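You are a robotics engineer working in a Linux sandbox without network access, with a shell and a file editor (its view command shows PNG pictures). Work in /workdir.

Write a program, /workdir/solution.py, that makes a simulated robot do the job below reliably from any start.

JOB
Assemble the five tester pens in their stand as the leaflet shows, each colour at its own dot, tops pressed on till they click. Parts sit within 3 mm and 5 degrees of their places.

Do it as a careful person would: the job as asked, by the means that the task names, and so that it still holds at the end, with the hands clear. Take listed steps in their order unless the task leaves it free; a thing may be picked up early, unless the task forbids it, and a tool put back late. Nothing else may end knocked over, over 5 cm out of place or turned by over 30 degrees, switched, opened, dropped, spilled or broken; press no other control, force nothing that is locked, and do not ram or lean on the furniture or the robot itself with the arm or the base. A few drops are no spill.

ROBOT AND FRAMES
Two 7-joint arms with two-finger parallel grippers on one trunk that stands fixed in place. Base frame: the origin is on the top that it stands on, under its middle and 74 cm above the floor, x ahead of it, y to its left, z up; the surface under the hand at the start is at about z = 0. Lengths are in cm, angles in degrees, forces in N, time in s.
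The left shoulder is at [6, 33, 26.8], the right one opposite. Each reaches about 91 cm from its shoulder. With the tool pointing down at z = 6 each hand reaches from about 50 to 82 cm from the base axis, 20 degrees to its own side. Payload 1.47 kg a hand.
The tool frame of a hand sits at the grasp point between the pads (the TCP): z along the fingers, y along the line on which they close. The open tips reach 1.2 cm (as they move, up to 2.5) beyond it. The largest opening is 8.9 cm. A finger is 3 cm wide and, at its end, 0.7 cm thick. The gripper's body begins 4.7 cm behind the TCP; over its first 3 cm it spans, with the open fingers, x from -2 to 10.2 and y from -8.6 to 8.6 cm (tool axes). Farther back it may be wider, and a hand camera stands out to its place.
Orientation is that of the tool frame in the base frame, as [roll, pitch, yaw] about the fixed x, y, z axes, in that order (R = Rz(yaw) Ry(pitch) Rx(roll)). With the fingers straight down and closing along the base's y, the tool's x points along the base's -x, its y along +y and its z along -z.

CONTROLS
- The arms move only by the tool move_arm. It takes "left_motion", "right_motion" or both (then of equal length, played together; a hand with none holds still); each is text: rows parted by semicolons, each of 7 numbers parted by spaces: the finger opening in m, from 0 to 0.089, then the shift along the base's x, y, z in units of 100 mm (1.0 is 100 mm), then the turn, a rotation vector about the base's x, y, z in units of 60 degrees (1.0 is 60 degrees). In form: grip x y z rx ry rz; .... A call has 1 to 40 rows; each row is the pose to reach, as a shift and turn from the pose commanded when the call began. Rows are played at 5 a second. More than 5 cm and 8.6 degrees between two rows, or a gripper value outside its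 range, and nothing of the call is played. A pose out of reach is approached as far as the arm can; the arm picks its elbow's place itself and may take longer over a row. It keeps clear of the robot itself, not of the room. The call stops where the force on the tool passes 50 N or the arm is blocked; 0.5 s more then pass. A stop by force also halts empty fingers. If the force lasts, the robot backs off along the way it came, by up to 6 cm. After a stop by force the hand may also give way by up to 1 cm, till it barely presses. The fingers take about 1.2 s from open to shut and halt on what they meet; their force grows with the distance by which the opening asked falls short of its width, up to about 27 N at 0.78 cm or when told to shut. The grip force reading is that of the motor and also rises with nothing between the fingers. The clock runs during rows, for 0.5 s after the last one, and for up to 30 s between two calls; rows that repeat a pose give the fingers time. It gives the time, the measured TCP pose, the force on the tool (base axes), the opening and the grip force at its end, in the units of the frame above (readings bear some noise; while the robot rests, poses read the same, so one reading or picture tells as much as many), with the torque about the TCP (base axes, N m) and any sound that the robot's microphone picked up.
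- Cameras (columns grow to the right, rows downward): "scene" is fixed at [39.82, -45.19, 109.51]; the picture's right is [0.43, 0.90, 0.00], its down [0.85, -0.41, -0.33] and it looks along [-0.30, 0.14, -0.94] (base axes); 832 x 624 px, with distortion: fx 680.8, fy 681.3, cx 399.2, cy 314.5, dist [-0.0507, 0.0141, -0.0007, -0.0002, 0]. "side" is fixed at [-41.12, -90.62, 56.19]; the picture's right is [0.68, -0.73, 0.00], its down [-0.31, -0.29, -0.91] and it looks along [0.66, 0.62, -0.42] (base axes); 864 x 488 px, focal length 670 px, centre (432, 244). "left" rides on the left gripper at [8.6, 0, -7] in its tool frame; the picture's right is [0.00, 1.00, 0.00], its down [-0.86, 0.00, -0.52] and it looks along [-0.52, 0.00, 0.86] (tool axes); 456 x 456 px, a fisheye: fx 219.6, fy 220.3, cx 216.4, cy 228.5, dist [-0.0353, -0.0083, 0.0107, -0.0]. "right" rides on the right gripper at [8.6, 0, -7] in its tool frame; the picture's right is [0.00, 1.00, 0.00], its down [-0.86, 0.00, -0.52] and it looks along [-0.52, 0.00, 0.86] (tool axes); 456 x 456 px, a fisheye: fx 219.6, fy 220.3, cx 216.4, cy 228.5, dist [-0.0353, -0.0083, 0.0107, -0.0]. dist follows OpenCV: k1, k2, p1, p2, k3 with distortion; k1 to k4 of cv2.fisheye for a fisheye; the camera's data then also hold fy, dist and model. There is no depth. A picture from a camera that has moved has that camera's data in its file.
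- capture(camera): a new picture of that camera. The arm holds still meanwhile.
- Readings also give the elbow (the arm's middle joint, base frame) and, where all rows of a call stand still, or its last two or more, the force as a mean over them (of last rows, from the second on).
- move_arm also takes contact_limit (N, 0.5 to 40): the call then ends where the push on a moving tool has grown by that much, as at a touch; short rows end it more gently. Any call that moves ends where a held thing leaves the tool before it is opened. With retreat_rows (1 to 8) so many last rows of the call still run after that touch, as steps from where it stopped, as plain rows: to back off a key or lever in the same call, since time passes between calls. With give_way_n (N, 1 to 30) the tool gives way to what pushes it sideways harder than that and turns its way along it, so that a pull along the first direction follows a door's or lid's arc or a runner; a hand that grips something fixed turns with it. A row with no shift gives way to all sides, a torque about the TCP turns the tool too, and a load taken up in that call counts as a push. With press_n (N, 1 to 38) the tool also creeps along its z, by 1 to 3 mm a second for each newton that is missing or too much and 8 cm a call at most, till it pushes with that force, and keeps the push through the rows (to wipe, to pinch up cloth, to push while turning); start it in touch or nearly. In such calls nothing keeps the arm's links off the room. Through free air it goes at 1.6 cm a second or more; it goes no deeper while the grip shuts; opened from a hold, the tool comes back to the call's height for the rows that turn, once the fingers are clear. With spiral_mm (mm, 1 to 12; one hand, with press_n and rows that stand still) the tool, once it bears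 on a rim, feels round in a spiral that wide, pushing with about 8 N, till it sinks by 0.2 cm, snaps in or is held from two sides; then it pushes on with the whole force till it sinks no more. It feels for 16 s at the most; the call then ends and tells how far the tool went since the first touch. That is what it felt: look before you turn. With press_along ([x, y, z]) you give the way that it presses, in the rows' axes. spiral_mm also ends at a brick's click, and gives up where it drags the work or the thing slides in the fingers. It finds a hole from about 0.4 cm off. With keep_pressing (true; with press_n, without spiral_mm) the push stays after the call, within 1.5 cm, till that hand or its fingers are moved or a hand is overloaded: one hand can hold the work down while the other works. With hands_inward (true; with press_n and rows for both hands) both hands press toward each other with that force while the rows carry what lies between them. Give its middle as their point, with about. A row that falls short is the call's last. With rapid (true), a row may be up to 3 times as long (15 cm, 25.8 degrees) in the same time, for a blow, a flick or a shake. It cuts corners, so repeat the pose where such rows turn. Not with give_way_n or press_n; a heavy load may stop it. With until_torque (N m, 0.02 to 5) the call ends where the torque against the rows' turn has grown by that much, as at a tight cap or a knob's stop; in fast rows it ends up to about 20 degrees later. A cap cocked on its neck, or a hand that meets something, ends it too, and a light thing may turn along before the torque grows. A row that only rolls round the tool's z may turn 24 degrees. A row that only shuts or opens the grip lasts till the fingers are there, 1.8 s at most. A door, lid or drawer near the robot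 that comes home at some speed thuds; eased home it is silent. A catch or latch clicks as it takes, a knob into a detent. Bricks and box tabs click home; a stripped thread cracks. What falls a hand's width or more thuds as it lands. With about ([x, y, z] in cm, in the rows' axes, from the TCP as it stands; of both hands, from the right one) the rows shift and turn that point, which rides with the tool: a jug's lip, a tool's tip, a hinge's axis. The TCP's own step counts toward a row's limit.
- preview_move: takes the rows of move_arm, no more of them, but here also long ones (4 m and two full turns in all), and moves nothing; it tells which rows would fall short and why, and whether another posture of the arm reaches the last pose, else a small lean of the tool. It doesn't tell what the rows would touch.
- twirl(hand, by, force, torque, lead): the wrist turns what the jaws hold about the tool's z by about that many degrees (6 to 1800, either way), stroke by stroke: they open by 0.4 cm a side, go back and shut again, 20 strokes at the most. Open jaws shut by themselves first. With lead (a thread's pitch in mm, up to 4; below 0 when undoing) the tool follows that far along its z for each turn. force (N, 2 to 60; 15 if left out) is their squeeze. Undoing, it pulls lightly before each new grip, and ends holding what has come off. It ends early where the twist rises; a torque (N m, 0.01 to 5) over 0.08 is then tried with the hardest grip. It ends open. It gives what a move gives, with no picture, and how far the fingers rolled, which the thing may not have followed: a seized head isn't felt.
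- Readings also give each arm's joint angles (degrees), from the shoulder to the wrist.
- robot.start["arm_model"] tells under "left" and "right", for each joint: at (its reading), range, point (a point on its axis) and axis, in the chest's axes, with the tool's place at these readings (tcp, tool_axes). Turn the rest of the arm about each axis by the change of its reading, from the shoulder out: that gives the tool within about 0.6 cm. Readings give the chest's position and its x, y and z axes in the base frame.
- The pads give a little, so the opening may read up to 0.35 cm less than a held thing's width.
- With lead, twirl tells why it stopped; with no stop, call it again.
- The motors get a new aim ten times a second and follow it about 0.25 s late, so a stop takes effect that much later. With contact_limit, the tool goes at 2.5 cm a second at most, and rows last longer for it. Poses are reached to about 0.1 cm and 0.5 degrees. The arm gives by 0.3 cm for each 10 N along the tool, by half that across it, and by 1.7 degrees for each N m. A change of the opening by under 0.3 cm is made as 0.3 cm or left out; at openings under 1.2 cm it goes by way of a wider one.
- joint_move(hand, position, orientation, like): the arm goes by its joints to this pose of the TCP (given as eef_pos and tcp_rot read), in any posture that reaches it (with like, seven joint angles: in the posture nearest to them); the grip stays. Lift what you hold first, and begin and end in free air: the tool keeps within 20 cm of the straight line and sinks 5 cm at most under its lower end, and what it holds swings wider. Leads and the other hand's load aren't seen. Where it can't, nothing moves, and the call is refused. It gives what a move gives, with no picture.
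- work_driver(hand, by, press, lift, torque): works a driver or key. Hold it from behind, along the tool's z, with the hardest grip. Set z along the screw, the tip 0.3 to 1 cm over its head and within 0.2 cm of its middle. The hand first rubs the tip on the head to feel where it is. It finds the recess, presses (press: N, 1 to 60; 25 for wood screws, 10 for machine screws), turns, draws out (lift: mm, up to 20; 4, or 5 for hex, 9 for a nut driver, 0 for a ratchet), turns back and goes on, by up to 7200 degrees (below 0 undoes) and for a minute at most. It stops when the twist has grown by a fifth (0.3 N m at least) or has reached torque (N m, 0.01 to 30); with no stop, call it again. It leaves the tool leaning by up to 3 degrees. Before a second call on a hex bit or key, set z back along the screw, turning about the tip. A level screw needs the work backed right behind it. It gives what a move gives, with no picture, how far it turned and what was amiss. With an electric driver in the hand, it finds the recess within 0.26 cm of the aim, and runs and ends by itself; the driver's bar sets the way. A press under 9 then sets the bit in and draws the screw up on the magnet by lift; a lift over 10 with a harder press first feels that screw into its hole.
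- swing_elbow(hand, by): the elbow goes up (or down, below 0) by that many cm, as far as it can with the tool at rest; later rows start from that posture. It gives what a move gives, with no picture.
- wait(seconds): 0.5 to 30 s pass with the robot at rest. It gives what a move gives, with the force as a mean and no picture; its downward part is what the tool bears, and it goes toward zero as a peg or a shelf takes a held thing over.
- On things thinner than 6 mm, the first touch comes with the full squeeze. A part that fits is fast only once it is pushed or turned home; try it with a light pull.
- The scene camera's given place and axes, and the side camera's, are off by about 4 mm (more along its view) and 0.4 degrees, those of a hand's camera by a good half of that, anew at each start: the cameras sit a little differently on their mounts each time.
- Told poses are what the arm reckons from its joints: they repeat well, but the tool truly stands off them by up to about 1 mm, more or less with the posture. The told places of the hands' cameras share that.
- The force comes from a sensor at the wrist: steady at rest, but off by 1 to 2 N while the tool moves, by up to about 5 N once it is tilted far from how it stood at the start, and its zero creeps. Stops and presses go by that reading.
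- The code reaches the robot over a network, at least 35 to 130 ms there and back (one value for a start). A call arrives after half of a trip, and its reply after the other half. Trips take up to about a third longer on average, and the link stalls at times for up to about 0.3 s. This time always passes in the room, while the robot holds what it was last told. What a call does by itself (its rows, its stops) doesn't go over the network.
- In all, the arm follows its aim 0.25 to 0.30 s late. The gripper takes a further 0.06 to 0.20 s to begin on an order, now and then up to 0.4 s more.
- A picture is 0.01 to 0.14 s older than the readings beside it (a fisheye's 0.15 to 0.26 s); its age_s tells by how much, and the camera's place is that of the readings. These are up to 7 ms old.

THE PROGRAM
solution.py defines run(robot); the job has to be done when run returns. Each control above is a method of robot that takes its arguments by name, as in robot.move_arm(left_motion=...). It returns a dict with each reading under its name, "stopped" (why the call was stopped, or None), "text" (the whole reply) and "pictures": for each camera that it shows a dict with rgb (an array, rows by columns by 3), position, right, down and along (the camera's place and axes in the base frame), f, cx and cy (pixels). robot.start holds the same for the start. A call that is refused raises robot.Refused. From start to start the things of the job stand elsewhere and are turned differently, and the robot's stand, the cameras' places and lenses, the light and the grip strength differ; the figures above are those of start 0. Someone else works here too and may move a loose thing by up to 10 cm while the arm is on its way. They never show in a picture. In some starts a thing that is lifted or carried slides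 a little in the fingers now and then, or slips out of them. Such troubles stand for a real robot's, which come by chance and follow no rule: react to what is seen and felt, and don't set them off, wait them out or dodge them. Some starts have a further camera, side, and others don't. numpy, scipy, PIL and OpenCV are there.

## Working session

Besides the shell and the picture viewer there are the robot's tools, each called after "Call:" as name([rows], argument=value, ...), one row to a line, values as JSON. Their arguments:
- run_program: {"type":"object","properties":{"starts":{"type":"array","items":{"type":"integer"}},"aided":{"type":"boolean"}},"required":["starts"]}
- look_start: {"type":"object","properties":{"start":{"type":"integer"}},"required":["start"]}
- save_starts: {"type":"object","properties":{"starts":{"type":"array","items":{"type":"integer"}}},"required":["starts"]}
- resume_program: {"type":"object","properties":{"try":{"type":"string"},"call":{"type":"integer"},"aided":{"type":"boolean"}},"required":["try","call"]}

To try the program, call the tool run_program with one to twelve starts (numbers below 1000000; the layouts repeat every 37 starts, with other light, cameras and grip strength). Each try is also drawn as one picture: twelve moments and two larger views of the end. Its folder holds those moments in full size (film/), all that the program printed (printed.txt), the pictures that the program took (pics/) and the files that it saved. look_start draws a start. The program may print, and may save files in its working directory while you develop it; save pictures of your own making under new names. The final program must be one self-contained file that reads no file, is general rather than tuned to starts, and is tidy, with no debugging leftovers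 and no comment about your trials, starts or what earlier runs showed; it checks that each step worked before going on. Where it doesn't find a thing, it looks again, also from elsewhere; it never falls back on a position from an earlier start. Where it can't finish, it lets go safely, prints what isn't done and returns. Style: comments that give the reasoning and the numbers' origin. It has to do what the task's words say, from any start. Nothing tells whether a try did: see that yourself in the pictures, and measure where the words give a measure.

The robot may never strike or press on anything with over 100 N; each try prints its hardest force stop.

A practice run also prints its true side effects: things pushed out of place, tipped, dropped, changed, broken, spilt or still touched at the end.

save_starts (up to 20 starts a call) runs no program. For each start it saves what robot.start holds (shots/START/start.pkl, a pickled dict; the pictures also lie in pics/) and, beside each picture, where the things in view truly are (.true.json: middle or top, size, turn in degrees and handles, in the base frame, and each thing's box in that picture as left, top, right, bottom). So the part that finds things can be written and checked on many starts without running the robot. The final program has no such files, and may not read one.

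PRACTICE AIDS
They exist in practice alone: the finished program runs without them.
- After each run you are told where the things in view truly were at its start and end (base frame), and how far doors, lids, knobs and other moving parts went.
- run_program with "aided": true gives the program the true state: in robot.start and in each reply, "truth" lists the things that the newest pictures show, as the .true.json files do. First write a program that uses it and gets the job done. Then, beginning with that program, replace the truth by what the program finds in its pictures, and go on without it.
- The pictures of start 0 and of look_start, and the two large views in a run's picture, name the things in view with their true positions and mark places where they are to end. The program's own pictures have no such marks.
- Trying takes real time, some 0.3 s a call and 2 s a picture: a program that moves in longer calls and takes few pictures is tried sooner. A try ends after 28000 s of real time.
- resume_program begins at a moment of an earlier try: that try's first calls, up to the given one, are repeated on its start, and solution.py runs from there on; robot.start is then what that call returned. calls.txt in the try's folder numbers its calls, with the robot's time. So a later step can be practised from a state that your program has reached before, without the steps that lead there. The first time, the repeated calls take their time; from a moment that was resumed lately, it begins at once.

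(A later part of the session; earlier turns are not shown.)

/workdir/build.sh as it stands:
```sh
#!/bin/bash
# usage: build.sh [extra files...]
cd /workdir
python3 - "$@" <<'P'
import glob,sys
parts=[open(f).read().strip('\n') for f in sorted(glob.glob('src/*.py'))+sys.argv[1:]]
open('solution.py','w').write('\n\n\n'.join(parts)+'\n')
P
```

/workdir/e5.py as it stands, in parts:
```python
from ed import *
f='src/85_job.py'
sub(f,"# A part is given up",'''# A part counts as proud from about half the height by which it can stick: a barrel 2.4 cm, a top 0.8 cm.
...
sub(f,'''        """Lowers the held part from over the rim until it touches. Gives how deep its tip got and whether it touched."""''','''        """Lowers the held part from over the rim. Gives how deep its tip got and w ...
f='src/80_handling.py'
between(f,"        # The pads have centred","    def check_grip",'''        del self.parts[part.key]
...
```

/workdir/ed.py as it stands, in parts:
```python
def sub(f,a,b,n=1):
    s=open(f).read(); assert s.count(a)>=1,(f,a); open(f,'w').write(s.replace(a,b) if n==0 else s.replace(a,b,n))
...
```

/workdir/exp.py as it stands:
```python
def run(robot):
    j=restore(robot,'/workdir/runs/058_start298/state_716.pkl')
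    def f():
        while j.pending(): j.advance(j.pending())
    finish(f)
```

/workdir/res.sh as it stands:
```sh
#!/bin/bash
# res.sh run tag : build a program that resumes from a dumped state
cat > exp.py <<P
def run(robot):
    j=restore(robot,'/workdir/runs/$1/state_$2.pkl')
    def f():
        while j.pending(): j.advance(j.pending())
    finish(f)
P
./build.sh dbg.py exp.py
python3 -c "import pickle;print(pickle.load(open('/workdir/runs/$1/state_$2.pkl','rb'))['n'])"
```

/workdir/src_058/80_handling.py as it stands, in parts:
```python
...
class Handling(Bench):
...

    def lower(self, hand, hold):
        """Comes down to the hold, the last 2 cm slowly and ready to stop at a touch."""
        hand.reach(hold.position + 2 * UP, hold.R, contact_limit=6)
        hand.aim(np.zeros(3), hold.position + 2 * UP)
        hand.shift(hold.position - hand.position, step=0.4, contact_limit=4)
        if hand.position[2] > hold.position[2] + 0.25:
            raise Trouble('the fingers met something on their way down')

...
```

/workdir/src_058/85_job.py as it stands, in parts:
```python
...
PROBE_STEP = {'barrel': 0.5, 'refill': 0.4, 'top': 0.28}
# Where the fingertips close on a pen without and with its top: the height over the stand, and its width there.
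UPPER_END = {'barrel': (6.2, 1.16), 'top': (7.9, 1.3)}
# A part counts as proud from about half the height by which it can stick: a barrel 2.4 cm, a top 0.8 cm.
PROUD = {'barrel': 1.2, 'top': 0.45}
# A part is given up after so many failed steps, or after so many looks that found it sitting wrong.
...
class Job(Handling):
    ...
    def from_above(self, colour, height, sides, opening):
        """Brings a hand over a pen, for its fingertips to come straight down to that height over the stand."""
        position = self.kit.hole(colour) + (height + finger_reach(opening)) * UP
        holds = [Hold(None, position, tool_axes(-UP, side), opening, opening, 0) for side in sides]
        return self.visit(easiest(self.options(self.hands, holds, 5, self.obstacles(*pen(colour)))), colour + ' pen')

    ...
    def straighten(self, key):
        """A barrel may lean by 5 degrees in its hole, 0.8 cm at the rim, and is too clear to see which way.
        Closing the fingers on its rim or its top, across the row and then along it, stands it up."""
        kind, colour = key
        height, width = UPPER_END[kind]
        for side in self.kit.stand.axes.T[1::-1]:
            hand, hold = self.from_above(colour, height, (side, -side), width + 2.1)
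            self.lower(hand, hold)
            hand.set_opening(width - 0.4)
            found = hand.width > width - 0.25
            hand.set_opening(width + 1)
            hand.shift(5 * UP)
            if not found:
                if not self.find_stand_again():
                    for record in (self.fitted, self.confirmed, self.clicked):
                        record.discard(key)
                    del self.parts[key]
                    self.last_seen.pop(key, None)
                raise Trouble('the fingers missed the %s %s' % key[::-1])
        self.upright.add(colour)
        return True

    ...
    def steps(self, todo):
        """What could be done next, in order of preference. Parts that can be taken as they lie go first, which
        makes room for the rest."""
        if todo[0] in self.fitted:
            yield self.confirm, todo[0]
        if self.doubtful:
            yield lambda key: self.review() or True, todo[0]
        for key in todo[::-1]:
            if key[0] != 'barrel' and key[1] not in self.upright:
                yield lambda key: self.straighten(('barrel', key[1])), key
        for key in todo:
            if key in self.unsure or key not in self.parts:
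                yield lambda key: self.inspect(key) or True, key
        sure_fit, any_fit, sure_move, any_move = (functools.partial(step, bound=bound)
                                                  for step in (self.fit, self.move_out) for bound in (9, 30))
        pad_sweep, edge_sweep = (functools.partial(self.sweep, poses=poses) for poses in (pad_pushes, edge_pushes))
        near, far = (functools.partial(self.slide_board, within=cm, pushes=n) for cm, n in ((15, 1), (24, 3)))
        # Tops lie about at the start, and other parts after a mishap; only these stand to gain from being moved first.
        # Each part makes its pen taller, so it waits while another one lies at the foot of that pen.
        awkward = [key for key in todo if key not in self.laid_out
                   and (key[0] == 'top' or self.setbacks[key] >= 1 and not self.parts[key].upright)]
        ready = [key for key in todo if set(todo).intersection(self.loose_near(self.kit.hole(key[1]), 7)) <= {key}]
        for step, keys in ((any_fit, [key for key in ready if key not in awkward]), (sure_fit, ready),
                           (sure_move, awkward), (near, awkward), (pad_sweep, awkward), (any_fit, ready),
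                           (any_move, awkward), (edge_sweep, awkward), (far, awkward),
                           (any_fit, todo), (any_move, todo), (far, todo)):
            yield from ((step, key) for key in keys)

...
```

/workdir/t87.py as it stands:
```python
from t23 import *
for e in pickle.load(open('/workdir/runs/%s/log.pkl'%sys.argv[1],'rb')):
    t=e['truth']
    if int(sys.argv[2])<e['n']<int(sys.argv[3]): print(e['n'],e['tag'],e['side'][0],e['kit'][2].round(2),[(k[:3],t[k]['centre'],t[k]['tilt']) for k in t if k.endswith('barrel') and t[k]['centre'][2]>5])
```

```bash
cd /workdir && sed -n '/#180 /,/#214 /p' runs/060_start350/all.txt | cut -c1-230 | sed 's/the force on the tool changed by as much.*li/TOUCH/'; OMP_NUM_THREADS=1 python t87.py 060_start350 150 330 | cut -c1-260
```

```text
  #180 move l [21.62, -22.86, 14.61] F [-0.2, 0.2, 0.0] w 3.27 [] lower straighten [66.3, 25.8, 9.4, 96.7, -4.7, 58.0, -12.5]
  #181 move l [21.62, -22.86, 14.61] F [-0.2, 0.1, 0.1] w 1.15 [] set_opening straighten [66.3, 25.7, 9.5, 96.7, -4.7, 58.0, -12.5]
  #182 move l [21.62, -22.86, 14.61] F [-0.1, 0.1, 0.0] w 2.12 [] set_opening straighten [66.3, 25.7, 9.4, 96.7, -4.7, 58.0, -12.5]
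  #183 move l [21.67, -22.84, 19.63] F [-0.1, -0.2, 0.1] w 2.12 [] straighten f [65.9, 22.9, 10.1, 92.5, -4.2, 65.0, -12.9]
  #184 move l [21.68, -22.84, 19.61] F [-0.3, 0.2, -0.1] w 3.2 [] set_opening visit [65.9, 22.9, 10.1, 92.5, -4.2, 65.0, -12.9]
  #185 join l [21.73, -22.82, 19.55] F [-0.2, 0.1, -0.1] w 3.2 [] <genexpr> travel [75.0, 22.5, -1.0, 92.9, 0.5, 64.5, 74.0]
  #186 move l [21.66, -22.8, 16.54] F [-0.2, 0.2, 0.1] w 3.2 [] reach lower [74.9, 24.0, -0.7, 95.7, 0.4, 60.1, 74.1]
  #187 move l [21.65, -22.81, 14.92] F [-0.3, 0.2, 1.1] w 3.25 ['stopped in row 6 (left hand): TOUCH'] lower straighten [74.8, 25.1, -0.6, 96.8, 0.4, 58.0,
  #188 move l [21.64, -22.77, 20.02] F [-0.1, 0.0, -0.2] w 3.2 [] recover f [74.5, 22.2, -0.3, 92.6, 0.2, 65.1, 74.2]
  #189 join l [19.41, -15.61, 21.92] F [-0.7, 0.2, -0.5] w 3.2 [] <genexpr> travel [77.0, 1.7, 4.1, 119.6, -22.5, 52.7, 43.2]
  #190 join l [15.12, -8.45, 21.27] F [-0.8, 0.9, -0.2] w 3.2 [] <genexpr> travel [79.5, -18.6, 8.2, 146.4, -43.9, 39.8, 11.3]
  #193 join l [21.41, -8.39, 32.79] F [0.0, 1.0, 0.1] w 3.2 [] <genexpr> travel [108.2, -35.8, -29.9, 140.4, -43.9, 44.5, -38.5]
  #194 join l [24.7, -9.27, 22.38] F [1.2, 0.3, 0.4] w 3.2 [] <genexpr> travel [143.0, -53.2, -73.1, 134.4, -47.5, 50.5, -85.7]
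  #197 join l [27.45, -9.14, 30.65] F [-0.2, 0.4, -0.3] w 3.2 [] <genexpr> travel [122.0, -20.1, -50.9, 120.0, -22.3, 60.7, -59.3]
  #198 join l [19.96, -13.84, 24.05] F [-0.8, 0.2, -0.7] w 3.2 [] <genexpr> travel [106.3, 8.4, -31.2, 105.5, -3.9, 72.4, -28.0]
  #201 join l [20.97, -17.41, 19.98] F [-0.4, -0.1, -0.3] w 3.2 [] <genexpr> travel [113.1, 23.1, -46.3, 98.3, 15.5, 72.5, 57.5]
  #202 join l [21.66, -22.83, 19.54] F [-0.3, 0.1, -0.1] w 3.2 [] <genexpr> travel [119.9, 36.6, -60.1, 91.1, 32.9, 71.6, 144.1]
  #203 move l [21.67, -22.79, 16.57] F [-0.1, 0.0, -0.2] w 3.2 [] reach lower [120.2, 38.9, -59.7, 93.8, 35.5, 68.3, 142.3]
  #204 move l [21.7, -22.78, 14.46] F [-0.1, 0.0, -0.3] w 3.2 [] lower straighten [119.6, 40.1, -58.3, 95.2, 36.7, 65.9, 141.6]
  #205 move l [21.72, -22.81, 14.5] F [-0.6, 0.2, -0.1] w 1.15 [] set_opening straighten [119.4, 40.1, -58.2, 95.1, 36.7, 66.0, 141.7]
  #206 move l [21.72, -22.81, 14.5] F [-0.1, 0.2, -0.3] w 2.12 [] set_opening straighten [119.4, 40.1, -58.2, 95.1, 36.7, 66.0, 141.7]
  #207 move l [21.73, -22.82, 19.55] F [-0.4, 0.1, -0.3] w 2.12 [] straighten f [119.8, 36.7, -60.2, 91.1, 33.0, 71.8, 144.0]
  #208 move l [21.73, -22.83, 19.54] F [-0.4, 0.1, -0.5] w 3.2 [] set_opening visit [119.8, 36.7, -60.2, 91.1, 33.0, 71.8, 144.0]
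  #209 join l [21.71, -22.83, 19.55] F [-0.1, 0.1, 0.2] w 3.2 [] <genexpr> travel [97.3, 25.1, -28.1, 92.2, 12.4, 66.0, 66.7]
  #210 move l [21.63, -22.78, 16.55] F [-0.3, 0.2, -0.2] w 3.2 [] reach lower [97.0, 26.6, -27.2, 95.1, 13.2, 61.7, 66.3]
  #211 move l [21.71, -22.82, 16.54] F [-0.3, 0.1, -0.4] w 3.2 [] aim lower [96.8, 26.7, -27.2, 94.9, 13.3, 61.8, 66.2]
  #212 move l [21.71, -22.87, 14.89] F [-0.3, 0.4, 0.5] w 3.2 ['stopped in row 6 (left hand): TOUCH'] lower straighten [96.4, 27.8, -26.5, 96.0, 13.8, 59.7
  #213 move l [21.68, -22.87, 20.01] F [-0.1, -0.2, -0.1] w 3.2 [] recover f [96.2, 24.7, -26.8, 91.7, 11.7, 66.5, 67.3]
  #214 join l [20.49, -14.54, 21.08] F [-0.8, 0.3, -0.4] w 3.2 [] <genexpr> travel [102.8, 3.1, -23.6, 118.9, -19.1, 54.8, 41.3]
158 fit l [ 20.86 -14.42   5.89] [('bla', [21.6, -6.1, 16.9], 1), ('blu', [21.6, -10.2, 7.4], 0), ('red', [21.8, -14.4, 7.4], 5), ('gre', [21.6, -18.9, 7.4], 4), ('ora', [21.5, -22.9, 7.4], 3)]
169 look_at l [ 20.86 -14.42   5.89] [('bla', [21.6, -6.0, 7.4], 0), ('blu', [21.6, -10.2, 7.4], 0), ('red', [21.8, -14.4, 7.4], 5), ('gre', [21.6, -18.9, 7.4], 4), ('ora', [21.5, -22.9, 7.4], 3)]
173 look_at l [ 20.86 -14.42   5.89] [('bla', [21.6, -6.0, 7.4], 0), ('blu', [21.6, -10.2, 7.4], 0), ('red', [21.8, -14.4, 7.4], 5), ('gre', [21.6, -18.9, 7.4], 4), ('ora', [21.5, -22.9, 7.4], 3)]
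176 look_at l [ 20.86 -14.42   5.89] [('bla', [21.6, -6.0, 7.4], 0), ('blu', [21.6, -10.2, 7.4], 0), ('red', [21.8, -14.4, 7.4], 5), ('gre', [21.6, -18.9, 7.4], 4), ('ora', [21.5, -22.9, 7.4], 3)]
192 look_at l [ 20.86 -14.42   5.89] [('bla', [21.6, -6.0, 7.4], 0), ('blu', [21.6, -10.2, 7.4], 0), ('red', [21.8, -14.4, 7.4], 5), ('gre', [21.6, -18.9, 7.4], 5), ('ora', [21.6, -22.9, 7.4], 1)]
196 look_at l [ 20.86 -14.42   5.89] [('bla', [21.6, -6.0, 7.4], 0), ('blu', [21.6, -10.2, 7.4], 0), ('red', [21.8, -14.4, 7.4], 5), ('gre', [21.6, -18.9, 7.4], 5), ('ora', [21.6, -22.9, 7.4], 1)]
200 look_at l [ 20.86 -14.42   5.89] [('bla', [21.6, -6.0, 7.4], 0), ('blu', [21.6, -10.2, 7.4], 0), ('red', [21.8, -14.4, 7.4], 5), ('gre', [21.6, -18.9, 7.4], 5), ('ora', [21.6, -22.9, 7.4], 1)]
217 look_at l [ 20.86 -14.42   5.89] [('bla', [21.6, -6.0, 7.4], 0), ('blu', [21.6, -10.2, 7.4], 0), ('red', [21.8, -14.4, 7.4], 5), ('gre', [21.6, -18.9, 7.4], 5), ('ora', [21.6, -22.9, 7.4], 0)]
221 look_at l [ 20.86 -14.42   5.89] [('bla', [21.6, -6.0, 7.4], 0), ('blu', [21.6, -10.2, 7.4], 0), ('red', [21.8, -14.4, 7.4], 5), ('gre', [21.6, -18.9, 7.4], 5), ('ora', [21.6, -22.9, 7.4], 0)]
224 look_at l [ 20.86 -14.42   5.89] [('bla', [21.6, -6.0, 7.4], 0), ('blu', [21.6, -10.2, 7.4], 0), ('red', [21.8, -14.4, 7.4], 5), ('gre', [21.6, -18.9, 7.4], 5), ('ora', [21.6, -22.9, 7.4], 0)]
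239 look_at l [ 20.86 -14.42   5.89] [('bla', [21.6, -6.0, 7.4], 0), ('blu', [21.6, -10.2, 7.4], 0), ('red', [21.8, -14.4, 7.4], 5), ('gre', [21.6, -18.9, 7.4], 5), ('ora', [21.7, -22.9, 7.4], 0)]
243 look_at l [ 20.86 -14.42   5.89] [('bla', [21.6, -6.0, 7.4], 0), ('blu', [21.6, -10.2, 7.4], 0), ('red', [21.8, -14.4, 7.4], 5), ('gre', [21.6, -18.9, 7.4], 5), ('ora', [21.7, -22.9, 7.4], 0)]
247 look_at l [ 20.86 -14.42   5.89] [('bla', [21.6, -6.0, 7.4], 0), ('blu', [21.6, -10.2, 7.4], 0), ('red', [21.8, -14.4, 7.4], 5), ('gre', [21.6, -18.9, 7.4], 5), ('ora', [21.7, -22.9, 7.4], 0)]
271 look_at r [ 20.86 -14.42   5.89] [('bla', [21.6, -6.0, 7.4], 0), ('blu', [21.6, -10.2, 7.4], 0), ('red', [21.8, -14.4, 7.4], 5), ('gre', [21.6, -18.9, 7.4], 5), ('ora', [21.7, -22.9, 7.4], 0)]
274 look_at r [ 20.86 -14.42   5.89] [('bla', [21.6, -6.0, 7.4], 0), ('blu', [21.6, -10.2, 7.4], 0), ('red', [21.8, -14.4, 7.4], 5), ('gre', [21.6, -18.9, 7.4], 5), ('ora', [21.7, -22.9, 7.4], 0)]
278 look_at r [ 20.86 -14.42   5.89] [('bla', [21.6, -6.0, 7.4], 0), ('blu', [21.6, -10.2, 7.4], 0), ('red', [21.8, -14.4, 7.4], 5), ('gre', [21.6, -18.9, 7.4], 5), ('ora', [21.7, -22.9, 7.4], 0)]
```

```bash
cd /workdir && python - <<'E'
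from ed import *
sub('src/85_job.py','''# Where the fingertips close on a pen without and with its top: the height over the stand, and its width there.
UPPER_END = {'barrel': (6.2, 1.16), 'top': (7.9, 1.3)}
''','''# Where the fingertips close on a pen without and with its top: the height over the stand, and its width there.
# That is 0.9 cm down from the edge; any deeper, the thick part of a finger would meet a leaning neighbour.
UPPER_END = {'barrel': (6.5, 1.16), 'top': (8.5, 1.3)}
''')
sub('src/85_job.py','''            hand, hold = self.from_above(colour, height, (side, -side), width + 2.1)
            self.lower(hand, hold)
''','''            hand, hold = self.from_above(colour, height, (side, -side), width + 2.1)
            self.lower(hand, hold, short=0.55)
''')
sub('src/85_job.py','''        for key in todo[::-1]:
            if key[0] != 'barrel\'''','''        for key in sorted(todo[::-1], key=lambda key: int(self.setbacks[key])):
            if key[0] != 'barrel\'''')
sub('src/80_handling.py','''    def lower(self, hand, hold):
        """Comes down to the hold, the last 2 cm slowly and ready to stop at a touch."""''','''    def lower(self, hand, hold, short=0.25):
        """Comes down to within `short` of the hold, the last 2 cm slowly and ready to stop at a touch."""''')
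sub('src/80_handling.py','''hold.position[2] + 0.25:''','''hold.position[2] + short:''')
E
sed -n '/def straighten/,/return True/p' src/85_job.py; ./res.sh 060_start333 refill; ./res.sh 060_start350 barrel; ls runs/060_start350 | tr '\n' ' '
```

```text
    def straighten(self, key):
        """A barrel may lean by 5 degrees in its hole, 0.8 cm at the rim, and is too clear to see which way.
        Closing the fingers on its rim or its top, across the row and then along it, stands it up."""
        kind, colour = key
        height, width = UPPER_END[kind]
        for side in self.kit.stand.axes.T[1::-1]:
            hand, hold = self.from_above(colour, height, (side, -side), width + 2.1)
            self.lower(hand, hold, short=0.55)
            hand.set_opening(width - 0.4)
            found = hand.width > width - 0.25
            hand.set_opening(width + 1)
            hand.shift(5 * UP)
            if not found:
                if not self.find_stand_again():
                    for record in (self.fitted, self.confirmed, self.clicked):
                        record.discard(key)
                    del self.parts[key]
                    self.last_seen.pop(key, None)
                raise Trouble('the fingers missed the %s %s' % key[::-1])
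        self.upright.add(colour)
        return True
171
60
all.txt calls.txt film film.png log.pkl pics printed.txt solution.py state_188.pkl state_213.pkl state_235.pkl state_268.pkl state_294.pkl state_308.pkl state_322.pkl state_336.pkl state_351.pkl state_370.pkl state_389.pkl state_405.pkl state_424.pkl state_441.pkl state_459.pkl state_463.pkl state_467.pkl state_472.pkl state_475.pkl state_508.pkl state_535.pkl state_539.pkl state_543.pkl state_576.pkl state_580.pkl state_585.pkl state_614.pkl state_626.pkl state_661.pkl state_679.pkl state_696.pkl state_701.pkl state_704.pkl state_721.pkl state_724.pkl state_749.pkl state_772.pkl state_777.pkl state_813.pkl state_barrel.pkl state_refill.pkl state_top.pkl 
```

```bash
cd /workdir && ./res.sh 060_start333 refill
```

```text
171
```

Call:
resume_program(try="060_start333", call=171, aided=true)

```text
start 333: the program ran to its end; ended at 1542 s after 741 calls; force stops 0; side effects: none; picture: runs/061_start333/film.png
truly, at the start (base frame, cm): black pen barrel middle [21.9, 7.4, 2.7], turned -90.0 degrees; bare black refill middle [25.5, -36.4, 6.6], turned -90.0 degrees; blue pen barrel middle [21.9, 20.0, 2.7], turned -90.0 degrees; bare blue refill middle [25.5, -48.8, 6.6], turned -90.0 degrees; red pen barrel middle [21.9, 11.6, 2.7], turned -90.0 degrees; bare red refill middle [25.5, -40.4, 6.6], turned -90.0 degrees; green pen barrel middle [21.9, 3.2, 2.7], turned -90.0 degrees; bare green refill middle [25.5, -32.2, 6.6], turned -90.0 degrees; orange pen barrel middle [21.9, 15.8, 2.7], turned -90.0 degrees; bare orange refill middle [25.5, -44.7, 6.6], turned -90.0 degrees; black pen top middle [22.9, -38.9, 1.5], turned 17.0 degrees; blue pen top middle [22.9, -48.0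, 1.5], turned -16.0 degrees; red pen top middle [26.1, -54.4, 0.8], turned -112.0 degrees; green pen top middle [18.4, -26.7, 1.5], turned 93.0 degrees; orange pen top middle [21.0, -28.6, 1.5], turned 160.0 degrees; sign post middle [9.8, -86.7, 7.0], turned -90.0 degrees
truly, at the end (base frame, cm): black pen barrel middle [23.6, -6.0, 7.4], turned 125.0 degrees; bare black refill middle [23.6, -6.0, 6.9], turned -21.0 degrees; blue pen barrel middle [24.0, -10.2, 7.4], turned 130.0 degrees; bare blue refill middle [24.0, -10.2, 6.9], turned -84.0 degrees; red pen barrel middle [24.2, -14.4, 7.4], turned 124.0 degrees; bare red refill middle [24.2, -14.4, 6.9], turned -52.0 degrees; bare green refill middle [24.5, -18.5, 6.9], turned -74.0 degrees; orange pen barrel middle [24.9, -22.8, 7.4], turned 124.0 degrees; bare orange refill middle [24.9, -22.8, 6.9], turned -22.0 degrees; black pen top middle [23.6, -6.0, 14.3], turned 129.0 degrees; blue pen top middle [24.0, -10.2, 14.3], turned 40.0 degrees; red pen top middle [24.2, -14.4, 14.3], turned 167.0 degrees; green pen top middle [24.5, -18.5, 14.3], turned -97.0 degrees; orange pen top middle [24.9, -22.8, 14.3], turned -122.0 degrees
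truly, parts that move: door lever turns from 0 (shut) to 40 (open) degrees: -0 at the start, -0 to -0 on the way, -0 at the end
#427 push r [  5.  24. -90. -40.] [ 4.6 -0. ] f 15 c3.8 gone 4.5
  #461 review stand [ 23.06 -14.67   5.94] 3.2 board [ 24.09 -14.56   0.94] 3.2
#628 take top orange r [  8. -32.] c7.6/13 op 2.1 [-0.05  0.08 -0.09] tilt 90
  #632 other posture [ -21.  -77.  -21.  132. -115.   23.   11.] [-90. -55. -13. 135. -63. -37.  -2.]
#659 take top green l [ 8. 10.] c5.2/10 op 4.4 [ 0.09 -0.03 -0.09] tilt 90
  #671 move l [21.0, -28.2, 8.17] F [0.5, 0.1, 0.7] w 0.0 ['stopped in row 3 (left hand): the held thing left the tool; the commanded pose is now the measured one']
Setback: the green top slipped from the fingers
  #672 move l [20.94, -28.21, 11.95] F [0.3, 0.6, 0.5] w 0.0 []
  #673 search top green
  #678 LEANS red top [ 0.84  0.33 -0.04] tilt 2
  #678 LEANS blue top [ 0.38  0.24 -0.04] tilt 0
Setback: the stand has moved
  #684 join l [22.32, -11.18, 23.49] F [0.6, 0.3, 0.8] w 0.0 []
  #712 review stand [ 23.46 -14.38   5.94] 4.4 board [ 24.08 -14.42   0.94] 3.2
  #754 straight blue top [ 0.06 -0.07 -0.04] tilt 0
#771 take top green l [ 9. 10.] c4.8/10 op 4.4 [-0.    0.   -0.09] tilt 90
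  #861 REFUSED right 
  #883 seat top red 3 [0.41 0.07 0.07] true [ 0.44  0.02 -0.04]
  #883 straighten top red
  #904 straight red top [-0.06 -0.08 -0.04] tilt 0
END missing [] n 912 cpu 92
```

```bash
cd /workdir && ./build.sh dbg.py; python3 -c "print([(s,s%37) for s in (350,371,374,375,376,378,379,381,382,383,385,386)])"
```

```text
[(350, 17), (371, 1), (374, 4), (375, 5), (376, 6), (378, 8), (379, 9), (381, 11), (382, 12), (383, 13), (385, 15), (386, 16)]
```

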